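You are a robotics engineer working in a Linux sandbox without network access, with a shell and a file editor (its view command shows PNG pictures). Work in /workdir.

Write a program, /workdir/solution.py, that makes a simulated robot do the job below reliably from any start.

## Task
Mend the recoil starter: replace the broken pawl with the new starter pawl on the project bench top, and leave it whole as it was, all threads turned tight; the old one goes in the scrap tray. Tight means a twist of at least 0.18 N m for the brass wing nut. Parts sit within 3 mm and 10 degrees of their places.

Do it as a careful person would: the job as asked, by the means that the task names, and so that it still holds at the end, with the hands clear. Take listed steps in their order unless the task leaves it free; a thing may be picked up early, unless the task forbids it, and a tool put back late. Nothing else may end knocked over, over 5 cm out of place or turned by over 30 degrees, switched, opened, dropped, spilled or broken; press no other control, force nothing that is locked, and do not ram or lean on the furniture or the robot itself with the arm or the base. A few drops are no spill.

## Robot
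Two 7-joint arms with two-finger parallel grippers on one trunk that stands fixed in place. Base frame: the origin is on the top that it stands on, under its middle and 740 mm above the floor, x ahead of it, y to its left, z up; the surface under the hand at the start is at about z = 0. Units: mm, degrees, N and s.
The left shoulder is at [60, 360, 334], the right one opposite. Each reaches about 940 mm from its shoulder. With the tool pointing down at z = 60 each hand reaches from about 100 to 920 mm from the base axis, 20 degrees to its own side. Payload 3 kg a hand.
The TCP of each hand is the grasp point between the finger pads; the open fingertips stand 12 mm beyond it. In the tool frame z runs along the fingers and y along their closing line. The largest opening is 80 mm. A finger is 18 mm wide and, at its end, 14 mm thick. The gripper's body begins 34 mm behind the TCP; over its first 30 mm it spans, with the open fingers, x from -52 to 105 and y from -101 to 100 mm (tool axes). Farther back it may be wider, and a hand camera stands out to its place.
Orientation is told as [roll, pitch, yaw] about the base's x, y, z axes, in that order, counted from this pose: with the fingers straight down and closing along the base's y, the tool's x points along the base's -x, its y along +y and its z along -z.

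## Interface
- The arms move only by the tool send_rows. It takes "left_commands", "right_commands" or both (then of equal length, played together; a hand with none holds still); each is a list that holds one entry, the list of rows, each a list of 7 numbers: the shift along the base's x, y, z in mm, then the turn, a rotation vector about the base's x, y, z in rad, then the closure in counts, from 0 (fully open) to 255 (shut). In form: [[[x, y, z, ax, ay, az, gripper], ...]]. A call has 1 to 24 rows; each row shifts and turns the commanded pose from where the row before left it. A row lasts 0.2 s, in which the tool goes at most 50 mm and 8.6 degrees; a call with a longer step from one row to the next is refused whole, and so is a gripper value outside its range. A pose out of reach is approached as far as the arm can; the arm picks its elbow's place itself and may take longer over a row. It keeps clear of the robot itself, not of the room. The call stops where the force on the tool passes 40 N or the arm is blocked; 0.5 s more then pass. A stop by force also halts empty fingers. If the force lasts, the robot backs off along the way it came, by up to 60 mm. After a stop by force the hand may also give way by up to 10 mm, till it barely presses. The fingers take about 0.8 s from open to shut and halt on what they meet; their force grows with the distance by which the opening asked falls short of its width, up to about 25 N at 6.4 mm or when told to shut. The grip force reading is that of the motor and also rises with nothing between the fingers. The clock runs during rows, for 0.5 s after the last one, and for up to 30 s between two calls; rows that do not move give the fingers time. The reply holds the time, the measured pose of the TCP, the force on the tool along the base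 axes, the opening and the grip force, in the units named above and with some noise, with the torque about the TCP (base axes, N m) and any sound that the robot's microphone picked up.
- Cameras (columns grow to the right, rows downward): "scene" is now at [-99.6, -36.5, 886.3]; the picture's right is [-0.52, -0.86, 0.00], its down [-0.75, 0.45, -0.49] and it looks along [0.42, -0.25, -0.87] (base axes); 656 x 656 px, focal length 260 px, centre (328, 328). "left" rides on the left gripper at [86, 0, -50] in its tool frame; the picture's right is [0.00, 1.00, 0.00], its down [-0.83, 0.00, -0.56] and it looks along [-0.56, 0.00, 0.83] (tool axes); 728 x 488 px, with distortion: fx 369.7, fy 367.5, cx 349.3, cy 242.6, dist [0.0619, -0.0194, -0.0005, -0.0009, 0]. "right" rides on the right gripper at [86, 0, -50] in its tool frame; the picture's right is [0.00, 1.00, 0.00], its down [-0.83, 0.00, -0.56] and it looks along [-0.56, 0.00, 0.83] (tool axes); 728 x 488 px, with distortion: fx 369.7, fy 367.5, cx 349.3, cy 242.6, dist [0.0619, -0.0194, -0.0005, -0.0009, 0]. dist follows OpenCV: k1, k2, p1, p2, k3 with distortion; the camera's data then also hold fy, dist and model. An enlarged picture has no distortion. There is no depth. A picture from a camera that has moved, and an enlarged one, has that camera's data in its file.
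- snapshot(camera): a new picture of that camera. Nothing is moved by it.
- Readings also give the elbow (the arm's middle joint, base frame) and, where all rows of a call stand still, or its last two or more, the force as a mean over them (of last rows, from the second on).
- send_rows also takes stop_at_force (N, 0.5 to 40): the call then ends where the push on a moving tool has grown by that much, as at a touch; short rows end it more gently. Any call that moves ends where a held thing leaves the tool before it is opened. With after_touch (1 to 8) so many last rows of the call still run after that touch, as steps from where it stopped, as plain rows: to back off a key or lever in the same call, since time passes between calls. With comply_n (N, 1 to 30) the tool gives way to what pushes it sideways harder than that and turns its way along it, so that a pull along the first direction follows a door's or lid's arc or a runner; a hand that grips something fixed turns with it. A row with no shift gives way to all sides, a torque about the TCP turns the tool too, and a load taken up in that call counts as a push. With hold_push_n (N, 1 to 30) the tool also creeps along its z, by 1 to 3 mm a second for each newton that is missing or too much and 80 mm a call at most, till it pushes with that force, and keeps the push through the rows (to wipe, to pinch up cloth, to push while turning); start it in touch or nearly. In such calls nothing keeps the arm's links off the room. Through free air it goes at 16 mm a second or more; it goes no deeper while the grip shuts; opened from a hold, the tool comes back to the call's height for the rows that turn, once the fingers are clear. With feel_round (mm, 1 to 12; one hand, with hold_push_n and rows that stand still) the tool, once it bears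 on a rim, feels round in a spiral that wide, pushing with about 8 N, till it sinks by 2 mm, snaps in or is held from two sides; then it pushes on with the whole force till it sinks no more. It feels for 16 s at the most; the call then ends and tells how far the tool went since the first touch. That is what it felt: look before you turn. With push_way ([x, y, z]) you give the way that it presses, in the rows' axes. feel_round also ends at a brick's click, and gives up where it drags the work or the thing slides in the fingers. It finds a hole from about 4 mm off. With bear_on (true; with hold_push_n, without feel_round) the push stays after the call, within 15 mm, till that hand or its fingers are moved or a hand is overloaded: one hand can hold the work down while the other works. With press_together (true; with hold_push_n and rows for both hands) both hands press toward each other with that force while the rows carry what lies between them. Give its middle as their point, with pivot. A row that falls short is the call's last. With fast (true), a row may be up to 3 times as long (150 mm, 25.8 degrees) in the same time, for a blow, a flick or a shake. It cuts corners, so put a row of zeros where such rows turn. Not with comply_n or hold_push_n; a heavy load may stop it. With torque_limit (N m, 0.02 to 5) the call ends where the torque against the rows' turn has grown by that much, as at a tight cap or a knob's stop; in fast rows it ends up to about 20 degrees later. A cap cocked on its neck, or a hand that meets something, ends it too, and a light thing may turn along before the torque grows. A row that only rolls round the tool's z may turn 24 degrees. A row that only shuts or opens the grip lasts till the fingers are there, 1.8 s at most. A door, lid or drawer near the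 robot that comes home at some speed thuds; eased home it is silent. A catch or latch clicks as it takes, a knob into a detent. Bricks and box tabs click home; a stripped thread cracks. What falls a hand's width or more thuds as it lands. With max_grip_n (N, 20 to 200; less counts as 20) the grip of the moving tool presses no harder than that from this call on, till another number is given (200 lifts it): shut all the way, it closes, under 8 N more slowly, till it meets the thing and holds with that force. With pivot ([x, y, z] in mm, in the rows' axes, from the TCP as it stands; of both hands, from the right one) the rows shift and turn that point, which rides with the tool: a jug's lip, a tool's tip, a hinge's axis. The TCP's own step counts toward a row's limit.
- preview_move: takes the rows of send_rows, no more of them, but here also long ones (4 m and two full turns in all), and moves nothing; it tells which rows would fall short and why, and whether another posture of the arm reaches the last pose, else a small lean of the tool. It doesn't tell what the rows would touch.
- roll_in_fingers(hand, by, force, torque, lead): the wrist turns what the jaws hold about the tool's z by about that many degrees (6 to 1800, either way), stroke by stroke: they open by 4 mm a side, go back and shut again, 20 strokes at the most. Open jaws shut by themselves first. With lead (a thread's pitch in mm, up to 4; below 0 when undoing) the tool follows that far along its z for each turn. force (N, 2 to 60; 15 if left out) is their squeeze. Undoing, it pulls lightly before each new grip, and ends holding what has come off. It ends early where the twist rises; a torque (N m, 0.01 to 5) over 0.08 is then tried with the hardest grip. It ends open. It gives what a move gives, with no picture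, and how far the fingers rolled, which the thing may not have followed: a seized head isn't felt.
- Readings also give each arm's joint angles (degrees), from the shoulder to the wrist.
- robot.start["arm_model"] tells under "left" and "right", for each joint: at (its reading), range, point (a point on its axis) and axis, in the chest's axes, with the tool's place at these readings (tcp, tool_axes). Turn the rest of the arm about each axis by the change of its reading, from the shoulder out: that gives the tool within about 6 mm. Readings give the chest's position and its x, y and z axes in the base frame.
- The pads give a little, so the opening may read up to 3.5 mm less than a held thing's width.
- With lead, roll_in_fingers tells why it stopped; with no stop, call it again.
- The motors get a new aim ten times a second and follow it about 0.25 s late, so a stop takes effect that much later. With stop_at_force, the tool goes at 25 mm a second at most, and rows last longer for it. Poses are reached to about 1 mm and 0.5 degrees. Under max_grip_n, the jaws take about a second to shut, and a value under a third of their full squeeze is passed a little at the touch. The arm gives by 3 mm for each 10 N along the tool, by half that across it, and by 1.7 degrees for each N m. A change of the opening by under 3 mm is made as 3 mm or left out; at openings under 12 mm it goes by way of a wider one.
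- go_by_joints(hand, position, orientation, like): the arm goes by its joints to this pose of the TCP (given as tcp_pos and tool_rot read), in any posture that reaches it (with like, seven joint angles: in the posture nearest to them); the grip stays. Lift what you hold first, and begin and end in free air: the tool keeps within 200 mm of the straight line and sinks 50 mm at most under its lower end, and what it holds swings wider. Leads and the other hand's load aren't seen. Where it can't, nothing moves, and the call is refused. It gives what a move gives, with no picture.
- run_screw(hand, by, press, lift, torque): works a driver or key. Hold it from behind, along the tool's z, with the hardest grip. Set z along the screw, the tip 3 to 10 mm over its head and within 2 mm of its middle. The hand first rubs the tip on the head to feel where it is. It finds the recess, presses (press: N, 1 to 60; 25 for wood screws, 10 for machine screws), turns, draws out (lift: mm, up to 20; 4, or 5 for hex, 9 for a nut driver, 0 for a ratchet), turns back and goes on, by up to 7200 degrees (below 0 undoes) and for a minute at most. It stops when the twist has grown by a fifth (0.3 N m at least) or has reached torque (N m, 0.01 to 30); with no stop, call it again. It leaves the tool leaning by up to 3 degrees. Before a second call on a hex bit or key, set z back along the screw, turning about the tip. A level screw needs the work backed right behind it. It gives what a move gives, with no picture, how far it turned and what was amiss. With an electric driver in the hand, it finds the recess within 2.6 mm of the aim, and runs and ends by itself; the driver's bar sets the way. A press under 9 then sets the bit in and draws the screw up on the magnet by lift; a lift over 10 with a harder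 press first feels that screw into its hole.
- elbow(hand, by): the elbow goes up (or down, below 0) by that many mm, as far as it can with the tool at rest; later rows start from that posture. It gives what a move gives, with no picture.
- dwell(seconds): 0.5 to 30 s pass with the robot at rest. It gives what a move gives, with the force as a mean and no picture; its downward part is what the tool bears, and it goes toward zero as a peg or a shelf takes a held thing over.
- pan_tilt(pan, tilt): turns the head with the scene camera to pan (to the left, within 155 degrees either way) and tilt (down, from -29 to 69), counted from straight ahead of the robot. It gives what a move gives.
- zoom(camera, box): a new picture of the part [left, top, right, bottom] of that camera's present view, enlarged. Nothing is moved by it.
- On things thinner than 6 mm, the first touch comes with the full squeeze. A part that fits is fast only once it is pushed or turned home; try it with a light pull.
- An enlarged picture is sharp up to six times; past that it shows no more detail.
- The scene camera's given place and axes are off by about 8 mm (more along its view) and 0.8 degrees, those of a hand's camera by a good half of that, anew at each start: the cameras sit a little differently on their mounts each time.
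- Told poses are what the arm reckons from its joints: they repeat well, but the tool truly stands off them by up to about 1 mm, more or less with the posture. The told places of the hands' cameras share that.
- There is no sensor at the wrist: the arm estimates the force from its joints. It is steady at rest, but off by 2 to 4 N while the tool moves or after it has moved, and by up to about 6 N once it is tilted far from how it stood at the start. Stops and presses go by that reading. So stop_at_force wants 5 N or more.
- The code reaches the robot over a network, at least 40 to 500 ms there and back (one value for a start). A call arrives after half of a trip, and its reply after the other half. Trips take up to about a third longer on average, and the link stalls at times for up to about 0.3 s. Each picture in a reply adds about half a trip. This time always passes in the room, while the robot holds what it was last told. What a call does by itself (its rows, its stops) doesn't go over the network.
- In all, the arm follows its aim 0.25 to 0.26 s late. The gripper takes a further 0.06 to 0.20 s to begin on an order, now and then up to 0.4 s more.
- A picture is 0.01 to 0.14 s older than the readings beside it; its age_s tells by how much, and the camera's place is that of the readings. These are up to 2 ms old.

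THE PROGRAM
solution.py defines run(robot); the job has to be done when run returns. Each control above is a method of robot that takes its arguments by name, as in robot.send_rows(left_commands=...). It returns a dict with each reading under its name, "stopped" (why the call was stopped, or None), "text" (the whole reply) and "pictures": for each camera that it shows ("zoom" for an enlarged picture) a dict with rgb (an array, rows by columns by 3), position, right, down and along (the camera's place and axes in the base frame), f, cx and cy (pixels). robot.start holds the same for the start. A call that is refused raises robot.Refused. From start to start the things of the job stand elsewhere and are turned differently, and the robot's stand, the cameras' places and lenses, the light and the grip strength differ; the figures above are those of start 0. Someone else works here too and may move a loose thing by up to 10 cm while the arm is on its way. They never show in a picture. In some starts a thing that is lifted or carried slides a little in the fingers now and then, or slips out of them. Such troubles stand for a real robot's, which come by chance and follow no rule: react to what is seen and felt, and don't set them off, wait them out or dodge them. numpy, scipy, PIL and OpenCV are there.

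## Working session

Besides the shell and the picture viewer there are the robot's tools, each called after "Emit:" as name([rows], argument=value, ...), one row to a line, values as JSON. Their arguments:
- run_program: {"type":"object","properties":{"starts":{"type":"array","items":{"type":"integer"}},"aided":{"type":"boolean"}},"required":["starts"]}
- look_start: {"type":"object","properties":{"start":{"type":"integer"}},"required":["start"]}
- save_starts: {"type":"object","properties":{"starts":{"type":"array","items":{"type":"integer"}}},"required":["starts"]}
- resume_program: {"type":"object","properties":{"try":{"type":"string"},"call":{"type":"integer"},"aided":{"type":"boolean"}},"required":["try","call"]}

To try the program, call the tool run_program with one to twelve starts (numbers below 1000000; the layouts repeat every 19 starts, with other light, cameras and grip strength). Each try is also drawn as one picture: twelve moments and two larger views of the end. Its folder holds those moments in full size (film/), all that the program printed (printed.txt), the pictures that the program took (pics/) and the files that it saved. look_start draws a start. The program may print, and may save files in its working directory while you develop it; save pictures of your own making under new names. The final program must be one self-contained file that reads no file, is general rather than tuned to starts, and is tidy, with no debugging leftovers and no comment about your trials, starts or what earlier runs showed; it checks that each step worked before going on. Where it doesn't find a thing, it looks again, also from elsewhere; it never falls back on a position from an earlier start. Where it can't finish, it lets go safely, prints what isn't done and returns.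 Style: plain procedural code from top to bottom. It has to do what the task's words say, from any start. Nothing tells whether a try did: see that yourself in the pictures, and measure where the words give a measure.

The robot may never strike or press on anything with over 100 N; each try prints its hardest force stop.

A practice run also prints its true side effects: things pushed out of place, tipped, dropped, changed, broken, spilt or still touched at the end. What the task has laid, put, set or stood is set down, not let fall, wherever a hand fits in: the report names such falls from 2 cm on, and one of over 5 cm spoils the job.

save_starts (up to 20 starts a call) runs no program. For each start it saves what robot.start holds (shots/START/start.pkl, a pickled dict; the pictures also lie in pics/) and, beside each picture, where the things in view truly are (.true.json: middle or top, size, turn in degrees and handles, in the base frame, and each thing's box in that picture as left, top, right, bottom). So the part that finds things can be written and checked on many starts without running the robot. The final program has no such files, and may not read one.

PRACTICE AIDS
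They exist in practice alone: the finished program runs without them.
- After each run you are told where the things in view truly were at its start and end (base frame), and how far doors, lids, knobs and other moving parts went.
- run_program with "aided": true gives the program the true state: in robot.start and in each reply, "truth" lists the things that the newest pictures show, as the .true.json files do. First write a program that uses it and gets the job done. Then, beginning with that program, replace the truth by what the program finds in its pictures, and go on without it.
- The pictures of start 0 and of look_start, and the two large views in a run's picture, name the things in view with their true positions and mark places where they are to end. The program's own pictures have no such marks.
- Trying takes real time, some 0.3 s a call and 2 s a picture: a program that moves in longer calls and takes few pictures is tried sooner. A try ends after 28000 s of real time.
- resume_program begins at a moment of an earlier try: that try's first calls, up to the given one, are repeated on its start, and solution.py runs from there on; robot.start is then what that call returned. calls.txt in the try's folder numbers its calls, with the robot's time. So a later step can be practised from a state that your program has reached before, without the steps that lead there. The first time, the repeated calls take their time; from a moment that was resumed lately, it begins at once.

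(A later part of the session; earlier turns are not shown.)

```bash
cd /workdir && cat src/70_nut.py src/80_job.py
```

```text
# ---------------------------------------------------------------- turning the wing nut

TIGHT = 0.42


def see_nut(job):
    """Note the starter's place, and the height and turn of the nut on its stud."""
    for _ in range(3):
        view = see_starter(job)
        if view:
            view = behind(view, starter_shape(job, "wing nut"), job["starter"])
            guess = job["starter"] @ job["on"]["wing nut"]
            trials = [pose_at(*guess[:3, 3], yaw_of(pose)) for _, pose in candidates(view, NUT, guess, 1, 90)]
            score, pose = max((refine([view], NUT, pose, (0.15, 0.15, 2, 10)) for pose in [guess] + trials),
                              key=lambda match: match[0])
            if score > 0.4:
                pose = np.linalg.inv(job["starter"]) @ pose
                job["on"]["wing nut"] = pose_at(0, 0, pose[2, 3], yaw_of(pose))
                return pose[2, 3]
        travel(job, "left", pose_at(*job["starter"][:2, 3], 125, hand_yaw(job, "left") / 2))
    raise Unfinished("the wing nut can't be seen on its stud")


def grip_nut(job, way):
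    """Swing the open fingers round the nut to the start of a stroke and shut them on its hub.
    Returns the degrees that the stroke can go: anticlockwise for way 1, clockwise for -1.
    A tight hub turns in the pads till the wings bear on them, so no stroke is short."""
    first, last = STROKE[::way]
    for _ in range(4):
        nut = job["starter"] @ job["on"]["wing nut"]
        yaw = np.clip(nearest_angle(yaw_of(nut), first + 50 * way, 180), STROKE[0] - 12, STROKE[1] + 12)
        goal = pose_at(*(nut @ PARTS["wing nut"]["grasp"])[:3, 3], yaw)
        if elbow_strayed(job) > 12:
            move(job, "left", pose_at(*goal[:2, 3], 135, hand_yaw(job, "left")))
            set_elbow(job, "left")
        if np.linalg.norm((hand_pose(job, "left") - goal)[:3, 3]) > 4:
            move(job, "left", raised(goal, 25))
            move(job, "left", goal, step=3, stop_at_force=8)
        else:
            move(job, "left", goal)
        if (np.linalg.norm((hand_pose(job, "left") - goal)[:3, 3]) < 2.5 and abs(hand_yaw(job, "left") - yaw) < 4
                and abs(grip(job, "left", 0) - PARTS["wing nut"]["across"]) < 2):
            job["held"]["left"] = "wing nut", np.linalg.inv(hand_pose(job, "left")) @ nut
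            return way * max(50, way * (last - yaw))
        grip(job, "left", PARTS["wing nut"]["opening"])
        travel(job, "left", raised(goal, 35))
        see_nut(job)
    raise Unfinished("the wing nut can't be gripped")


def turn_nut(job, degrees, **options):
    """Turn the gripped nut, the hand following its thread."""
    count = int(abs(degrees) / 20) + 1
    row = np.array([0, 0, PITCH * degrees / 360, 0, 0, np.radians(degrees)]) / count
    return send(job, "left", [row] * count, **options)


def release_nut(job):
    """Open the fingers and see where the nut has got to; returns its height."""
    nut = np.linalg.inv(job["starter"]) @ hand_pose(job, "left") @ job["held"]["left"][1]
    job["on"]["wing nut"] = pose_at(0, 0, np.clip(nut[2, 3], NUT_Z, THREAD_Z), yaw_of(nut))
    job["held"]["left"] = None
    send(job, "left", [STILL] * 3, PARTS["wing nut"]["opening"])
    return see_nut(job)


def slide_starter_clear(job):
    """A starter that stands so near the right arm's foot that the left hand has no room to turn over it
    is slid a little away, by its guide plate."""
    for _ in range(3):
        away = job["starter"][:2, 3] - SHOULDER["right"]
        if np.linalg.norm(away) > 220:
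            return
        grip(job, "left", 80)
        hover_over(job, lambda starter: pose_at(*starter[:2, 3], 135, -135))
        plate = job["starter"] @ job["on"]["guide plate"]
        if close_on(job, "left", "guide plate", plate, proper_grasp("guide plate", plate, -135)):
            before = hand_pose(job, "left")
            move(job, "left", shifted(before, away * (230 / np.linalg.norm(away) - 1)), step=2, stop_at_force=20)
            job["starter"] = shifted(job["starter"], (hand_pose(job, "left") - before)[:2, 3])
            open_jaws(job, "left")
            hover_over(job, lambda starter: pose_at(*starter[:2, 3], 135, -135))


def approach_nut(job):
    slide_starter_clear(job)
    grip(job, "left", PARTS["wing nut"]["opening"])
    hover_over(job, lambda starter: pose_at(*starter[:2, 3], 135, np.clip(hand_yaw(job, "left"), *STROKE)))
    set_elbow(job, "left")
    return see_nut(job)


def unscrew_nut(job):
    height = approach_nut(job)
    for _ in range(24):
        stroke = grip_nut(job, 1)
        turn_nut(job, stroke)
        if height + PITCH * stroke / 360 > THREAD_Z - 0.3 and lift_off(job, "left"):
            set_aside(job)
            return
        height = release_nut(job)
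    raise Unfinished("the wing nut won't come off")


def wind_till_tight(job, stroke):
    """Turn in small steps till the twist has risen well over the reading of a nut that turns freely."""
    twists = job["twists"]
    for _ in range(round(-stroke / 6)):
        turn_nut(job, -6)
        twists.append(job["now"]["left_torque"][2])
        if len(twists) > 1 and np.mean(twists[-2:]) - np.clip(np.percentile(twists, 30), -0.2, 0.2) > TIGHT:
            return True
    return False


def screw_nut_down(job):
    height = approach_nut(job)
    for _ in range(24):
        stroke = grip_nut(job, -1)
        if height > NUT_Z + 1.4:
            turn_nut(job, stroke, torque_limit=0.8)
            height = release_nut(job)
            continue
        tight = wind_till_tight(job, stroke)
        twist = np.mean(job["twists"][-2:])
        height = release_nut(job)
        twist -= job["now"]["left_torque"][2]
        if tight and twist > 0.3 and height < NUT_Z + 0.8:
            print(f"The wing nut is tight, at about {twist:.2f} N m.")
            return
    raise Unfinished("the wing nut isn't tight")
# ---------------------------------------------------------------- the job

RIGHT_REST = pose_at(430, -620, 350)
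RIGHT_ASIDE = [339, -765, 352], [0, 0, 14], [17, -25, -65, 125, -25, 70, -50]
RIGHT_READY = [430, -620, 350], [0, 0, 0], [-35, -15, 0, 135, 0, 60, -35]
LEFT_REST = [pose_at(250, 0, 300, -60), pose_at(230, 180, 500, -45)]


def make_room_for_left(job):
    travel(job, "right", RIGHT_REST)
    go_by_joints(job, "right", *RIGHT_ASIDE)


def make_room_for_right(job):
    travel(job, "left", LEFT_REST[0])
    move(job, "left", LEFT_REST[1])
    go_by_joints(job, "right", *RIGHT_READY)


def find_the_things(job):
    calibrate_on_tray(job)
    make_room_for_left(job)
    move(job, "left", pose_at(350, -120, hand_pose(job, "left")[2, 3]))
    calibrate_on_starter(job)
    survey_board(job)


def open_the_starter(job):
    unscrew_nut(job)
    take_off(job, "guide plate")


def hover_over_pawls(job, turn=90):
    hover_over(job, lambda starter: pose_at(*starter[:2, 3], 122, nearest_angle(yaw_of(starter) + turn, -95, 180)))


def keep_seated(job, name):
    """See that a pawl still sits in its seat, and put it back if it has been knocked out."""
    hover_over_pawls(job)
    seat = job["on"].pop(name)
    job["at"][name] = job["starter"] @ seat
    if not see_part(job, "left", name):
        seek(job, "left", name)
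    if not gone_home(job, name, seat):
        put_on(job, name, seat)


def swap_the_pawl(job):
    """See which of the two pawls is the broken one, take it out and put the new one in its seat."""
    for turn in 90, 50, 130:
        hover_over_pawls(job, turn)
        view = behind(look(job, "left", carry_points(job["starter"], [0, 0, 55]), 36), SPINDLE, job["starter"])
        leads = [refine([view], STUMP, job["starter"] @ seat, (0.5, 0.5, 0.3, 2))[0]
                 - refine([view], PAWL, job["starter"] @ seat, (0.5, 0.5, 0.3, 2))[0] for seat in SEATS]
        if min(leads) < -0.05 and max(leads) > 0.05:
            break
    else:
        raise Unfinished("the broken pawl can't be told from the sound one")
    seat = SEATS[np.argmax(leads)]
    job["on"].update({"broken pawl": seat, "sound pawl": SEATS[np.argmin(leads)]})
    take_off(job, "broken pawl")
    put_on(job, "new pawl", seat)
    keep_seated(job, "sound pawl")
    keep_seated(job, "new pawl")


def close_the_starter(job):
    put_on(job, "guide plate", pose_at(0, 0, PLATE_Z))
    put_on(job, "wing nut", pose_at(0, 0, THREAD_Z, 38))
    screw_nut_down(job)


def hover_over_tray(job):
    """Bring the right hand over the tray and see that it is there; False if the hand lost what it held."""
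    for _ in range(4):
        if not travel(job, "right", pose_at(*job["tray"][:2, 3], 85, 0) @ pose_at(-15, 0, 0)):
            return False
        score, pose = locate(look_past_load(job, "right"), TRAY, job["tray"], 20, 10)
        if score > SURE:
            job["tray"] = pose
            return True
        survey_tray(job)
    raise Unfinished("the scrap tray can't be made out")


def scrap_the_broken_pawl(job):
    """The left arm makes room, and the right one, which reaches the tray, lays the broken pawl in it."""
    name = "broken pawl"
    make_room_for_right(job)
    for _ in range(6):
        try:
            pick_up(job, "right", name)
        except OutOfReach:
            make_room_for_left(job)
            move(job, "left", LEFT_REST[0])
            pick_up(job, "left", name)
            set_aside(job)
            make_room_for_right(job)
            continue
        if not hover_over_tray(job):
            let_go(job, "right")
        elif set_down(job, "right", hand_on(job, "right", (*job["tray"][:2, 3], 4), 0)):
            x, y, z = carry_points(np.linalg.inv(job["tray"]), middle_of(name, job["at"][name]))
            if abs(x) < 65 and abs(y) < 50 and z < 25:
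                move(job, "right", raised(hand_pose(job, "right"), 100))
                return
    raise Unfinished("the broken pawl won't stay in the scrap tray")


def stand_back(job):
    """Lay down whatever is still in a hand, and raise the hands."""
    for hand in "left", "right":
        if holding(job, hand):
            lower(job, hand, 14)
        grip(job, hand, min(80, job["now"][hand + "_width"] + 14))
        here = hand_pose(job, hand)
        move(job, hand, raised(here, max(0, 200 - here[2, 3])))


def run(robot):
    job = {"robot": robot, "now": robot.start, "starter": np.eye(4), "tray": None, "board": None, "twists": [],
           "mount": {"left": MOUNT, "right": MOUNT}, "width": {"left": 80, "right": 80},
           "lens": {hand: make_view(robot.start["pictures"][hand], MOUNT) for hand in ("left", "right")},
           "held": {"left": None, "right": None}, "at": {},
           "on": {"guide plate": pose_at(0, 0, PLATE_Z), "wing nut": pose_at(0, 0, NUT_Z)}}
    steps = [find_the_things, open_the_starter, swap_the_pawl, close_the_starter, scrap_the_broken_pawl]
    for number, step in enumerate(steps):
        try:
            step(job)
        except (Unfinished, robot.Refused) as reason:
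            left_over = ", ".join(later.__name__.replace("_", " ") for later in steps[number:])
            print(f"Stopped, as {reason}. Not done: {left_over}.")
            stand_back(job)
            return
    print("Done: the new pawl is in, the starter is closed and the broken pawl lies in the scrap tray.")
```

```bash
cd /workdir && cat dev/dbg.py dev/chaos.py dev/t_pawl.py dev/mk.sh dev/ch.sh dev/ev.sh dev/lg.sh; grep -n "40 N" runs/045_start18/log.txt
```

```text
# ---- development helpers
import pickle, functools
np.set_printoptions(precision=2, suppress=True, linewidth=200)
N = [0, 0, 0]
LOG = open('log.txt', 'w')
def log(*a): print('  ' * N[2] + ' '.join(map(str, a)), file=LOG, flush=True)
def pp(p):
    return '(%.1f %.1f %.1f|%.1f t%.1f)' % (*p[:3, 3], yaw_of(p), np.degrees(np.arccos(np.clip(p[2, 2], -1, 1))))
def fmt(a):
    if isinstance(a, np.ndarray) and a.shape == (4, 4): return pp(a)
    if isinstance(a, dict): return 'v%s' % a['n'] if 'n' in a else ''
    if isinstance(a, (list, tuple)):
        if a and isinstance(a[0], dict) and 'points' in a[0]: return next((k for k, v in globals().items() if v is a and k.isupper()), 'shape')
        return '[' + ' '.join(fmt(x) for x in a[:6]) + ']'
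    if isinstance(a, float): return '%.2f' % a
    if callable(a): return ''
    return str(a)
_look = look
def look(job, hand, at=None, half=0.0):
    v = _look(job, hand, at, half)
    N[0] += 1; v['n'] = N[0]
    cv2.imwrite('v%03d.png' % N[0], v['rgb'][:, :, ::-1])
    pickle.dump(dict(hand=v['hand'], side=hand, mount=job['mount'][hand], lens=v['lens'], dist=v['dist'], width=job['now'][hand + '_width'], truth=job['now'].get('truth'),
                     job={k: job[k] for k in ('starter', 'on', 'at', 'held')}), open('v%03d.pkl' % N[0], 'wb'))
    log('look v%d' % N[0], hand, pp(v['hand']))
    return v
SEEN = {}
_send = send
def send(job, hand, rows, width=None, **o):
    s = _send(job, hand, rows, width, **o); r = job['now']
    extra = [l for l in r['text'].split('\n') if l.strip() and not any(l.startswith(k) for k in ('left_', 'right_', 'clock', 'chest', 'head pan', 'stops so far', 'left joints', 'right joints', 'hardest press'))]
    log('send#%d' % N[1], hand[0], len(rows), 't', r['clock'], r[hand + '_tcp_pos'], r[hand + '_tool_rot'], 'F', r[hand + '_contact_force'], 'Tz', r[hand + '_torque'][2], 'w', r[hand + '_width'], 'q3', r[hand + '_joint angles'][2], 'el', r[hand + '_elbow'], ('!! ' + ' / '.join(extra)[:200]) if extra else '')
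    for t in r.get('truth') or []:
        if 'tilt' not in t or 'centre' not in t or 'yaw' not in t: continue
        key = t['name']; val = (t['centre'], t['yaw'], t['tilt'])
        old = SEEN.setdefault(key, [])
        if not any(np.abs(np.subtract(o[0], val[0])).max() < 2.5 and abs(nearest_angle(o[1] - val[1], 0)) < 3 and abs(o[2] - val[2]) < 3 for o in old[-(2 if key == 'starter pawl' else 1):]):
            old.append(val); log('      TRUTH', key, *val)
    return s
def traced(f, quiet=False):
    @functools.wraps(f)
    def g(*a, **k):
        args = ' '.join(x for x in map(fmt, a) if x)
        if not quiet: log('>', f.__name__, args)
        N[2] += 1
        try: r = f(*a, **k)
        finally: N[2] -= 1
        extra = ''
        if f.__name__ == 'see_held' and r: extra = pp(a[0]['held'][a[1]][1])
        if f.__name__ == 'see_starter': extra = pp(a[0]['starter'])
        if f.__name__ == 'see_nut': extra = pp(a[0]['on']['wing nut'])
        if f.__name__ == 'see_part' and r: extra = pp(a[0]['at'][a[2]])
        if f.__name__ == 'seek': extra = pp(a[0]['at'][a[2]])
        if quiet or r is not None or extra: log('<', f.__name__, args if quiet else '', '=', fmt(r), extra)
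        return r
    return g
for n in 'survey_starter calibrate_on_starter see_starter see_part seek see_held close_on let_go pick_up set_down lift_off take_off put_on see_nut grip_nut release_nut wind_till_tight survey_tray calibrate_on_tray hover_over_tray set_elbow unscrew_nut screw_nut_down stand_up go_by_joints set_aside lower_onto held_properly set_right stand_back slide_starter_clear keep_seated gone_home'.split():
    if n in globals(): globals()[n] = traced(globals()[n])
for n in 'locate locate_in_depth calibrate lower in_reach match_held choose_grasp'.split(): globals()[n] = traced(globals()[n], True)
_refine = refine
def refine(views, shape, pose, *a):
    r = _refine(views, shape, pose, *a)
    if not {sys._getframe(1).f_back.f_code.co_name, sys._getframe(1).f_code.co_name} & {'locate', 'locate_in_depth', 'match_part', 'match_held', 'hints_in', 'match_both', 'ranked', 'climb'}: log('  refine', fmt(views), fmt(shape), pp(pose), '->', '%.2f' % r[0], pp(r[1]))
    return r
import sys
def stage(f):
    @functools.wraps(f)
    def g(job):
        pickle.dump({k: v for k, v in job.items() if k not in ('robot', 'now', 'lens')}, open('state_%s.pkl' % f.__name__, 'wb'))
        log('=====', f.__name__, 'after call', N[1]); return f(job)
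    return g
for n in 'find_the_things open_the_starter swap_the_pawl close_the_starter scrap_the_broken_pawl'.split(): globals()[n] = stage(globals()[n])
class Counting:
    def __init__(self, robot): self._r = robot
    def __getattr__(self, k):
        a = getattr(self._r, k)
        if k in ('start', 'Refused'): return a
        def g(**kw):
            N[1] += 1
            return a(**kw)
        return g
_run = run
def run(robot):
    log(list(robot.start)); _run(Counting(robot))
_match_part = match_part
def match_part(job, view, name, near):
    r = _match_part(job, view, name, near)
    log('< match_part', fmt(view), name, pp(near), '=', fmt(list(r[0])))
    return r

_match_both = match_both
def match_both(job, name, sightings):
    r = _match_both(job, name, sightings)
    log('< match_both', [fmt(v) for v, _ in sightings], name, '=', fmt(list(r)))
    return r
# ---- development: let parts fall on purpose, to practise the recovery
import random, zlib
CH = dict(rng=None, count={}, p=0.55, salt=2, only=None, r=(8, 170), most=1)
_send2 = send
def send(job, hand, rows, width=None, **o):
    if CH['rng'] is None: CH['rng'] = random.Random(zlib.crc32(job['robot'].start['pictures']['scene']['rgb'].tobytes()) + CH['salt'])
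    names = []; f = sys._getframe()
    while f: names.append(f.f_code.co_name); f = f.f_back
    if job['held'][hand] and holding(job, hand) and width in (None, 0) and 'travel' in names and len(rows) > 6:
        name = job['held'][hand][0]
        key = (name, 'put_on' in names, 'scrap_the_broken_pawl' in names)
        r = np.hypot(*(hand_pose(job, hand)[:2, 3] + np.cumsum(np.array(rows)[:, :2], 0) - job['starter'][:2, 3]).T)
        r0 = CH['rng'].uniform(*CH['r'])
        ks = [k for k in range(min(len(rows), 22) - 1) if (r[k] - r0) * (r[k + 1] - r0) <= 0]
        if ks and CH['count'].get(key, 0) < CH['most'] and (not CH['only'] or name in CH['only']):
            CH['count'][key] = CH['count'].get(key, 0) + 1
            if CH['rng'].random() < CH['p']:
                k = ks[0]
                log('CHAOS', key, 'r %.0f' % r0)
                c = 255 * (1 - min(80, job['now'][hand + '_width'] + 9) / 80)
                job['now'] = job['robot'].send_rows(**{hand + '_commands': [[[*map(float, row), 255.0 if i < k else float(c)] for i, row in enumerate(rows[:k + 2])]]})
                _send2(job, hand, [STILL] * 2, min(80, job['now'][hand + '_width']))
                _send2(job, hand, [STILL], 0)
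                return 'the held thing left the tool'
    return _send2(job, hand, rows, width, **o)
import random, zlib
def run(robot):
    rng = random.Random(zlib.crc32(robot.start['pictures']['scene']['rgb'].tobytes()))
    robot = Counting(robot)
    job = {"robot": robot, "now": robot.start, "starter": np.eye(4), "tray": None, "board": None, "twists": [],
           "mount": {"left": MOUNT, "right": MOUNT}, "width": {"left": 80, "right": 80},
           "lens": {hand: make_view(robot.start["pictures"][hand], MOUNT) for hand in ("left", "right")},
           "held": {"left": None, "right": None}, "at": {},
           "on": {"guide plate": pose_at(0, 0, PLATE_Z), "wing nut": pose_at(0, 0, NUT_Z)}}
    name = "new pawl"
    try:
        for step in find_the_things, open_the_starter, swap_the_pawl: step(job)
        seat = job["on"][name]
        for k in range(4):
            log('===== drop', k)
            grip(job, "left", 44)
            g = lambda s: proper_grasp(name, s @ job["on"][name], -85)
            hover_over(job, lambda s: raised(g(s)[0], 48))
            assert close_on(job, "left", name, job["starter"] @ job["on"][name], g(job["starter"])) and lift_off(job, "left")
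            way = (job["board"] - job["starter"])[:2, 3]; way /= np.linalg.norm(way)
            r = rng.choice([rng.uniform(10, 60), rng.uniform(80, 190), rng.uniform(80, 190)])
            goal = pose_at(*(job["starter"][:2, 3] + r * way), 122 if r < 80 else 88, rng.uniform(-150, -30))
            if travel(job, "left", goal):
                log('CHAOS r %.0f' % r)
                send(job, "left", [[0, 0, 0, 0.1 * rng.uniform(-1, 1), 0.1 * rng.uniform(-1, 1), 0]])
                grip(job, "left", 40); grip(job, "left", 0)
            let_go(job, "left")
            if not gone_home(job, name, seat): put_on(job, name, seat)
            keep_seated(job, "sound pawl")
            print('drop', k, 'ok', end='; ')
    except Unfinished as e: print('Stopped', e)
#!/bin/bash
cd /workdir; : > solution.py
for f in src/*.py "$@"; do cat $f >> solution.py; printf '\n\n' >> solution.py; done
python -m py_compile solution.py
#!/bin/bash
for f in /workdir/runs/$1_start*/log.txt; do echo "$(basename $(dirname $f)): $(grep -h CHAOS $f | sed -E "s/ *CHAOS //; s/[(),']//g; s/False/F/g; s/True/T/g" | tr '\n' ';')"; done
#!/bin/bash
# ev.sh run from-pattern [lines]: main events only
awk "/$2/{f=1} f" /workdir/runs/$1/log.txt | grep -E "CHAOS|TRUTH|held thing left|< seek|> close_on|< close_on  = False|held_properly  =|< see_held|> set_right|=====|< set_down  = False|lower_onto  =|> set_aside|< lower|see_part  = |match_both" | sed -E 's/^ +//; s/ F \[.*!! stopped in row/ row/; s/; the commanded.*//; s/ t [0-9.]+ \[/ [/; s/\.0([],|) ])/\1/g; s/, / /g; s/ left//; s/  +/ /g' | cut -c1-140 | head -${3:-60}
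#!/bin/bash
# lg.sh run from-pattern [lines] : compact log
awk "/$2/{f=1} f" /workdir/runs/$1/log.txt | sed -E 's/^ +//; s/ Tz [-0-9.]+//; s/ q3 [-0-9.]+ el \[[^]]*\]//; s/ t [0-9.]+ \[/ [/; s/\.0([],|) ])/\1/g; s/, / /g' | grep -v -E "^look|^< locate v[0-9]+ (RIM|HOUSING)|^refine \[v[0-9]+\] shape|^> see_starter|^> see_held|^> see_part|^> held_prop" | cut -c1-${4:-170} | head -${3:-60}
861:    send#401 l 15 t 1465.4 [150.1, -121.7, 35.5] [0.1, 0.0, -19.2] F [1.2, -1.2, 1.7] Tz 0.17 w 0.0 q3 2.8 el [107.0, 156.1, 584.8] !! stopped in row 10 (left hand): the force on the tool passed its limit at 40 N (the readings are from after the stop); the commanded pose is now the measured one
```

```bash
cd /workdir && dev/ev.sh 045_start18 "round 0" 220
```

```text
===== round 0
TRUTH recoil starter [298 -325 44] -32 0
TRUTH guide plate [220 -39 6] -32 0
TRUTH starter pawl [146 -119 18] -53 0
TRUTH brass wing nut [279 -100 9] -86 0
TRUTH parts board [142 -122 6] -53 0
< see_part = True (146.7 -118.6 12.7|-52.5 t0.6)
> close_on new pawl (146.7 -118.6 12.7|-52.5 t0.6) [(145.5 -117 27.7|-40.8 t0) 44 30.80]
< lower 27.73 = -0.63 
TRUTH starter pawl [146 -119 31] -53 0
> set_aside -30
TRUTH starter pawl [143 -123 29] -43 0
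TRUTH starter pawl [143 -124 18] -43 0
< lower 23.51 = 3.49 
< see_part = True (143.7 -123.6 12.5|-42.4 t1.1)
> close_on new pawl (143.7 -123.6 12.5|-42.4 t1.1) [(142.5 -122.2 27.5|149.3 t0) 44 30.80]
< lower 27.50 = -1.00 
> set_aside 
TRUTH starter pawl [140 -122 90] 128 1
TRUTH starter pawl [135 -116 41] 118 56
TRUTH starter pawl [135 -116 23] 118 56
< lower 27.51 = -0.01 
TRUTH starter pawl [137 -120 18] -134 90
TRUTH starter pawl [254 -296 55] 148 0
TRUTH broken pawl [304 -333 55] -33 0
< match_both ['v6' 'v8'] new pawl = [0.82 (132.7 -116.4 18.2|83.6 t89.8)]
< seek = None (132.7 -116.4 18.2|83.6 t89.8)
< see_part = True (133.1 -116.2 18.2|84 t89.8)
> close_on new pawl (133.1 -116.2 18.2|84 t89.8) [(137.1 -120 26.5|-133.7 t0) 22.04 11.04]
< lower 26.48 = -0.18 
TRUTH starter pawl [136 -120 31] -132 90
< see_held = True (-1.2 -5.3 -8.1|-40.2 t88)
< held_properly = False 
> set_right 
> set_aside -20.00
TRUTH starter pawl [141 -121 29] -69 89
TRUTH starter pawl [141 -122 18] -69 89
< lower 22.96 = 3.74 
TRUTH starter pawl [141 -122 18] -20 90
TRUTH starter pawl [254 -296 55] 148 0
< match_both ['v14' 'v16'] new pawl = [0.69 (140 -127.2 18|75.9 t93.8)]
< match_both ['v12' 'v17'] new pawl = [0.27 (337.9 -368.8 49.3|153.1 t1.6)]
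< seek = None (140 -127.2 18|75.9 t93.8)
< see_part = True (140.2 -127.4 18|77.2 t93.8)
> close_on new pawl (140.2 -127.4 18|77.2 t93.8) [(141.9 -122.2 25.5|-108.8 t0) 42.03 31.03]
< lower 25.55 = -0.35 
send#83 l 1 [141.7 -122.3 27.9] [0.4 -0.1 -108.7] row 1 (left hand): the held thing the tool
TRUTH starter pawl [148 -126 25] -18 89
< see_held = False 
< held_properly = False 
> set_right 
> set_aside 
TRUTH starter pawl [173 -130 18] -15 90
TRUTH starter pawl [254 -296 55] 148 0
< match_both ['v29' 'v31'] new pawl = [0.72 (172.1 -135.4 18.5|97.3 t92.3)]
< seek = None (172.1 -135.4 18.5|97.3 t92.3)
< set_down = False 
< see_part = True (172.3 -135.4 18.4|98.8 t92.3)
> close_on new pawl (172.3 -135.4 18.4|98.8 t92.3) [(173.6 -130.1 26.1|-103.6 t0) 42.08 31.08]
< lower 26.06 = -0.56 
send#115 l 1 [173.5 -130.8 27.6] [-0.1 -0.2 -103.5] row 1 (left hand): the held thing the tool
TRUTH starter pawl [175 -131 19] -10 90
TRUTH starter pawl [175 -131 29] -13 90
TRUTH starter pawl [144 -122 29] 5 90
TRUTH starter pawl [144 -122 22] 6 90
< lower 26.54 = 7.96 
TRUTH starter pawl [146 -122 18] 5 90
TRUTH starter pawl [254 -296 55] 148 0
< match_both ['v34' 'v36'] new pawl = [0.69 (147.1 -127.5 17.9|146 t90.4)]
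< seek = None (147.1 -127.5 17.9|146 t90.4)
< see_part = True (147.1 -127.2 18|146 t90.4)
> close_on new pawl (147.1 -127.2 18|146 t90.4) [(146.7 -121.7 26.1|-85.2 t0) 42.04 31.04]
< lower 26.12 = -0.32 
send#140 l 1 [146.6 -122.6 27.2] [0.1 -0.3 -85.5] row 1 (left hand): the held thing the tool
TRUTH starter pawl [148 -122 27] 4 90
< see_held = True (6.4 2.6 -13.8|92.9 t89.3)
< held_properly = False 
> set_right 
> set_aside 
TRUTH starter pawl [142 -120 86] 49 90
send#145 l 10 [142.5 -121.6 93.1] [0 12.1 -39.9] row 2 (left hand): the held thing the tool
TRUTH starter pawl [196 -52 17] 18 90
TRUTH starter pawl [196 -52 17] 21 90
TRUTH starter pawl [254 -296 55] 148 0
< match_both ['v43' 'v51'] new pawl = [0.62 (194.9 -47.1 17.3|24.1 t90.1)]
< match_both ['v41' 'v52'] new pawl = [0.25 (335.5 -357.4 63.2|121.5 t145.6)]
< match_both ['v48' 'v53'] new pawl = [0.42 (118.7 -147.1 13.7|105.1 t63.9)]
< match_both ['v48' 'v54'] new pawl = [0.50 (97.5 -128.3 13.5|-142.7 t155.1)]
< seek = None (194.9 -47.1 17.3|24.1 t90.1)
< set_down = False 
< see_part = True (195.2 -46.6 17.1|24.3 t90.1)
> close_on new pawl (195.2 -46.6 17.1|24.3 t90.1) [(197.2 -51.7 25.1|-158.6 t0) 22.02 11.02]
< lower 25.13 = -0.73 
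TRUTH starter pawl [196 -52 31] 21 90
TRUTH starter pawl [142 -122 29] 128 91
TRUTH starter pawl [142 -122 18] 127 91
< lower 22.23 = 3.27 
TRUTH starter pawl [142 -123 17] -85 90
TRUTH starter pawl [254 -296 55] 148 0
< match_both ['v58' 'v60'] new pawl = [0.90 (137.2 -122.8 18.6|-90.6 t90.1)]
< seek = None (137.2 -122.8 18.6|-90.6 t90.1)
< see_part = True (137.6 -123 18.3|-89.8 t90.1)
> close_on new pawl (137.6 -123 18.3|-89.8 t90.1) [(143.1 -122.4 26.6|-174.4 t0) 42.08 31.08]
< lower 26.61 = -1.41 
TRUTH starter pawl [143 -123 17] -91 90
TRUTH starter pawl [143 -123 31] -92 90
< see_held = True (5.8 -0.3 -8.2|89.6 t90)
< held_properly = False 
> set_right 
> set_aside 
TRUTH starter pawl [141 -123 91] 48 90
TRUTH starter pawl [136 -117 41] 139 34
TRUTH starter pawl [136 -117 22] 139 34
< lower 27.51 = -0.51 
TRUTH starter pawl [141 -122 18] 139 0
TRUTH starter pawl [254 -296 55] 148 0
< match_both ['v64' 'v66'] new pawl = [0.93 (140.6 -122.2 13.6|139.1 t1.8)]
< seek = None (140.6 -122.2 13.6|139.1 t1.8)
===== round 1
< see_part = True (139.8 -121.4 13.3|139.8 t1.8)
> close_on new pawl (139.8 -121.4 13.3|139.8 t1.8) [(141.8 -122.5 28.3|-28.5 t0) 44 30.80]
< lower 28.30 = -0.30 
TRUTH starter pawl [140 -121 32] 139 0
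> set_aside 
TRUTH starter pawl [140 -121 88] 127 0
TRUTH starter pawl [135 -115 41] 113 56
TRUTH starter pawl [135 -115 23] 113 56
< lower 27.51 = 0.59 
TRUTH starter pawl [134 -118 18] -133 90
TRUTH starter pawl [254 -296 55] 148 0
< match_both ['v70' 'v72'] new pawl = [0.69 (130 -114.9 18.1|63.5 t89.8)]
< seek = None (130 -114.9 18.1|63.5 t89.8)
< see_part = True (130 -114.8 18.2|63.9 t89.8)
> close_on new pawl (130 -114.8 18.2|63.9 t89.8) [(134 -118.6 26.4|-133.3 t0) 22.04 11.04]
< lower 26.38 = 0.32 
TRUTH starter pawl [134 -118 18] -140 90
TRUTH starter pawl [134 -119 31] -140 90
< see_held = True (-1.2 -5.3 -8.1|-34.1 t88.4)
< held_properly = False 
> set_right 
> set_aside -20.00
TRUTH starter pawl [142 -122 29] 4 90
TRUTH starter pawl [142 -122 18] 2 90
< lower 22.99 = 3.61 
TRUTH starter pawl [142 -122 18] -20 90
TRUTH starter pawl [254 -296 55] 148 0
< match_both ['v78' 'v80'] new pawl = [0.70 (140.6 -127.6 18.3|74.1 t93.2)]
< seek = None (140.6 -127.6 18.3|74.1 t93.2)
TRUTH starter pawl [113 -128 18] -17 90
< see_part = False 
< match_both ['v83' 'v85'] new pawl = [0.61 (111.8 -134 18.3|109.4 t93.1)]
< match_both ['v83' 'v87'] new pawl = [0.61 (111.8 -134 18.4|105.6 t93.1)]
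< match_both ['v85' 'v89'] new pawl = [0.70 (111.2 -134.1 14.2|-112.7 t96)]
< match_both ['v85' 'v92'] new pawl = [0.74 (111.3 -134.1 14.5|-125 t96)]
< seek = None (111.3 -134.1 14.5|-125 t96)
< see_part = False 
< match_both ['v95' 'v97'] new pawl = [0.57 (111.6 -134.2 15.5|173.2 t91.7)]
< match_both ['v97' 'v99'] new pawl = [0.64 (111.4 -133.2 12.7|73.7 t86.9)]
< match_both ['v97' 'v104'] new pawl = [0.70 (114.2 -123.2 14|167.2 t87.8)]
< seek = None (114.2 -123.2 14|167.2 t87.8)
> close_on new pawl (114.2 -123.2 14|167.2 t87.8) [(107 -126.6 25.7|161.8 t0) 22.60 11.60]
< lower 25.67 = -0.57 
TRUTH starter pawl [113 -128 18] -24 90
TRUTH starter pawl [254 -296 55] 148 0
TRUTH starter pawl [113 -128 32] -24 90
< see_held = True (-6.9 -5.4 -10.8|3.7 t88.7)
< held_properly = False 
> set_right 
> set_aside -20.00
send#331 l 27 [132.2 -123.1 55] [-0.2 -0.1 -72.5] row 18 (left hand): the held thing the tool
TRUTH starter pawl [128 -111 18] 94 90
TRUTH starter pawl [254 -296 55] 148 0
< match_both ['v112' 'v114'] new pawl = [0.87 (134 -110.7 19.1|101.7 t90.4)]
< seek = None (134 -110.7 19.1|101.7 t90.4)
< set_down = False 
< see_part = True (133.2 -110.8 19|102.2 t90.4)
> close_on new pawl (133.2 -110.8 19|102.2 t90.4) [(127.7 -111.3 26.6|3.9 t0) 41.68 30.68]
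< lower 26.65 = 0.95 
TRUTH starter pawl [128 -111 18] 97 90
TRUTH starter pawl [128 -111 19] 94 90
send#354 l 15 [128.3 -113.3 38.4] [0.2 0 4.1] row 9 (left hand): the held thing the tool
TRUTH starter pawl [126 -89 18] 94 90
TRUTH starter pawl [254 -296 55] 148 0
< match_both ['v119' 'v121'] new pawl = [0.76 (132.3 -88.1 18.8|99.4 t90.4)]
< seek = None (132.3 -88.1 18.8|99.4 t90.4)
< see_part = True (131.3 -88.2 18.8|99.3 t90.4)
> close_on new pawl (131.3 -88.2 18.8|99.3 t90.4) [(119.8 -89.2 26.1|4 t0) 41.56 30.56]
< lower 26.12 = -0.42 
send#374 l 1 [119.3 -89.6 30.2] [0.1 -0.1 4] row 1 (left hand): the held thing the tool
TRUTH starter pawl [126 -87 29] 95 90
TRUTH starter pawl [149 -122 29] 71 90
TRUTH starter pawl [149 -123 22] 70 90
< lower 27.04 = 7.26 
TRUTH starter pawl [150 -120 18] 69 90
TRUTH starter pawl [254 -296 55] 148 0
< match_both ['v126' 'v128'] new pawl = [0.73 (155.8 -122.4 18.8|102.1 t90.5)]
< seek = None (155.8 -122.4 18.8|102.1 t90.5)
< see_part = True (155.2 -121.7 18.6|103.8 t90.5)
> close_on new pawl (155.2 -121.7 18.6|103.8 t90.5) [(150 -120 26.8|-19.2 t0) 41.92 30.92]
< lower 26.81 = -0.81 
TRUTH starter pawl [150 -120 18] 66 90
TRUTH starter pawl [150 -120 19] 69 90
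TRUTH starter pawl [156 -103 18] 66 90
TRUTH starter pawl [157 -101 18] 71 90
TRUTH starter pawl [254 -296 55] 148 0
< match_both ['v132' 'v134'] new pawl = [0.74 (162.8 -103.2 18.9|105.4 t90.7)]
< seek = None (162.8 -103.2 18.9|105.4 t90.7)
< see_part = True (161.9 -102.5 18.7|107.1 t90.7)
> close_on new pawl (161.9 -102.5 18.7|107.1 t90.7) [(150.9 -99.1 26.8|-17.1 t0) 41.90 30.90]
< lower 26.77 = -0.47 
TRUTH starter pawl [157 -100 18] 76 90
TRUTH starter pawl [157 -99 27] 74 90
< see_held = True (11.7 2.6 -13|90.3 t89.8)
< held_properly = False 
> set_right 
> set_aside 
TRUTH starter pawl [147 -124 89] 50 90
TRUTH starter pawl [137 -116 36] -21 34
TRUTH starter pawl [137 -116 22] -21 34
TRUTH starter pawl [132 -103 20] 5 30
```

```bash
cd /workdir && sed -n 845,880p runs/045_start18/log.txt | sed -E 's/^ +//; s/ Tz [-0-9.]+//; s/ q3 [-0-9.]+ el \[[^]]*\]//' | cut -c1-220
```

```text
> see_part left new pawl
look v129 left (150.4 -120.4 66.5|-20.7 t0.1)
< locate v129 PAWL (155.8 -122.4 18.8|102.1 t90.5) 12 30 = [0.87 (155.2 -121.7 18.6|103.8 t90.5)] 
< see_part  = True (155.2 -121.7 18.6|103.8 t90.5)
< in_reach left (150.0 -120.0 26.8|-19.2 t0.0) = True 
< choose_grasp left new pawl [] = [(150.0 -120.0 26.8|-19.2 t0.0) 41.92 30.92] 
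> close_on left new pawl (155.2 -121.7 18.6|103.8 t90.5) [(150.0 -120.0 26.8|-19.2 t0.0) 41.92 30.92]
send#397 l 3 t 1455.8 [150.1, -120.0, 51.1] [0.0, 0.0, -19.2] F [1.3, -1.4, 1.4] w 41.8 
send#398 l 19 t 1460.4 [149.9, -120.6, 26.0] [0.0, 0.0, -19.2] F [0.7, 1.1, 1.5] w 41.8 
< lower left 26.81 = -0.81 
send#399 l 1 t 1461.7 [150.1, -120.5, 27.1] [0.1, 0.0, -19.2] F [0.6, 1.4, 4.1] w 28.4 
TRUTH starter pawl [150.0, -120.0, 18.0] 66.0 90
send#400 l 1 t 1462.8 [150.2, -121.0, 28.9] [0.2, -0.1, -19.1] F [-0.1, 2.3, 7.3] w 26.8 
TRUTH starter pawl [150.0, -120.0, 19.0] 69.0 90
< close_on  = True 
> lift_off left
send#401 l 15 t 1465.4 [150.1, -121.7, 35.5] [0.1, 0.0, -19.2] F [1.2, -1.2, 1.7] w 0.0 !! stopped in row 10 (left hand): the force on the tool passed its limit at 40 N (the readings are from after the stop); the command
TRUTH starter pawl [156.0, -103.0, 18.0] 66.0 90
< lift_off  = True 
> let_go left
send#402 l 1 t 1466.7 [150.1, -121.6, 35.5] [0.1, 0.0, -19.2] F [1.5, -1.1, 0.7] w 44.5 
TRUTH starter pawl [157.0, -101.0, 18.0] 71.0 90
send#403 l 3 t 1468.0 [149.8, -121.4, 70.7] [0.0, -0.1, -19.2] F [1.1, -0.9, 0.8] w 44.5 
> seek left new pawl
< in_reach left (146.6 -104.3 190.0|-65.0 t0.0) = True 
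send#405 l 9 t 1470.7 [147.2, -104.9, 189.8] [-0.2, -0.3, -65.0] F [0.7, -1.1, 1.6] w 79.9 
look v130 left (147.2 -104.9 189.8|-65.0 t0.4)
look v131 left (147.2 -104.9 189.8|-65.0 t0.4)
< match_part v131 new pawl (332.6 -357.7 55.1|151.5 t3.8) = [0.44 (336.5 -357.4 63.1|119.1 t148.0)]
look v132 left (147.2 -104.9 189.8|-65.0 t0.4)
< match_part v132 new pawl (161.2 -102.9 7.4|-18.3 t11.6) = [0.81 (163.2 -103.0 17.5|-18.3 t90.0)]
< in_reach left (175.0 -124.2 190.0|175.0 t0.0) = True 
send#410 l 19 t 1488.8 [174.3, -123.7, 189.9] [0.0, 0.3, 175.2] F [0.5, 0.7, -0.1] w 79.9 
TRUTH starter pawl [254.0, -296.0, 55.0] 148.0 0
look v133 left (174.3 -123.7 189.9|175.2 t0.3)
look v134 left (174.3 -123.7 189.9|175.2 t0.3)
```

```bash
cd /workdir && cp -r src /tmp/src_045 && dev/mk.sh dev/dbg.py && echo ok
```

```text
ok
```

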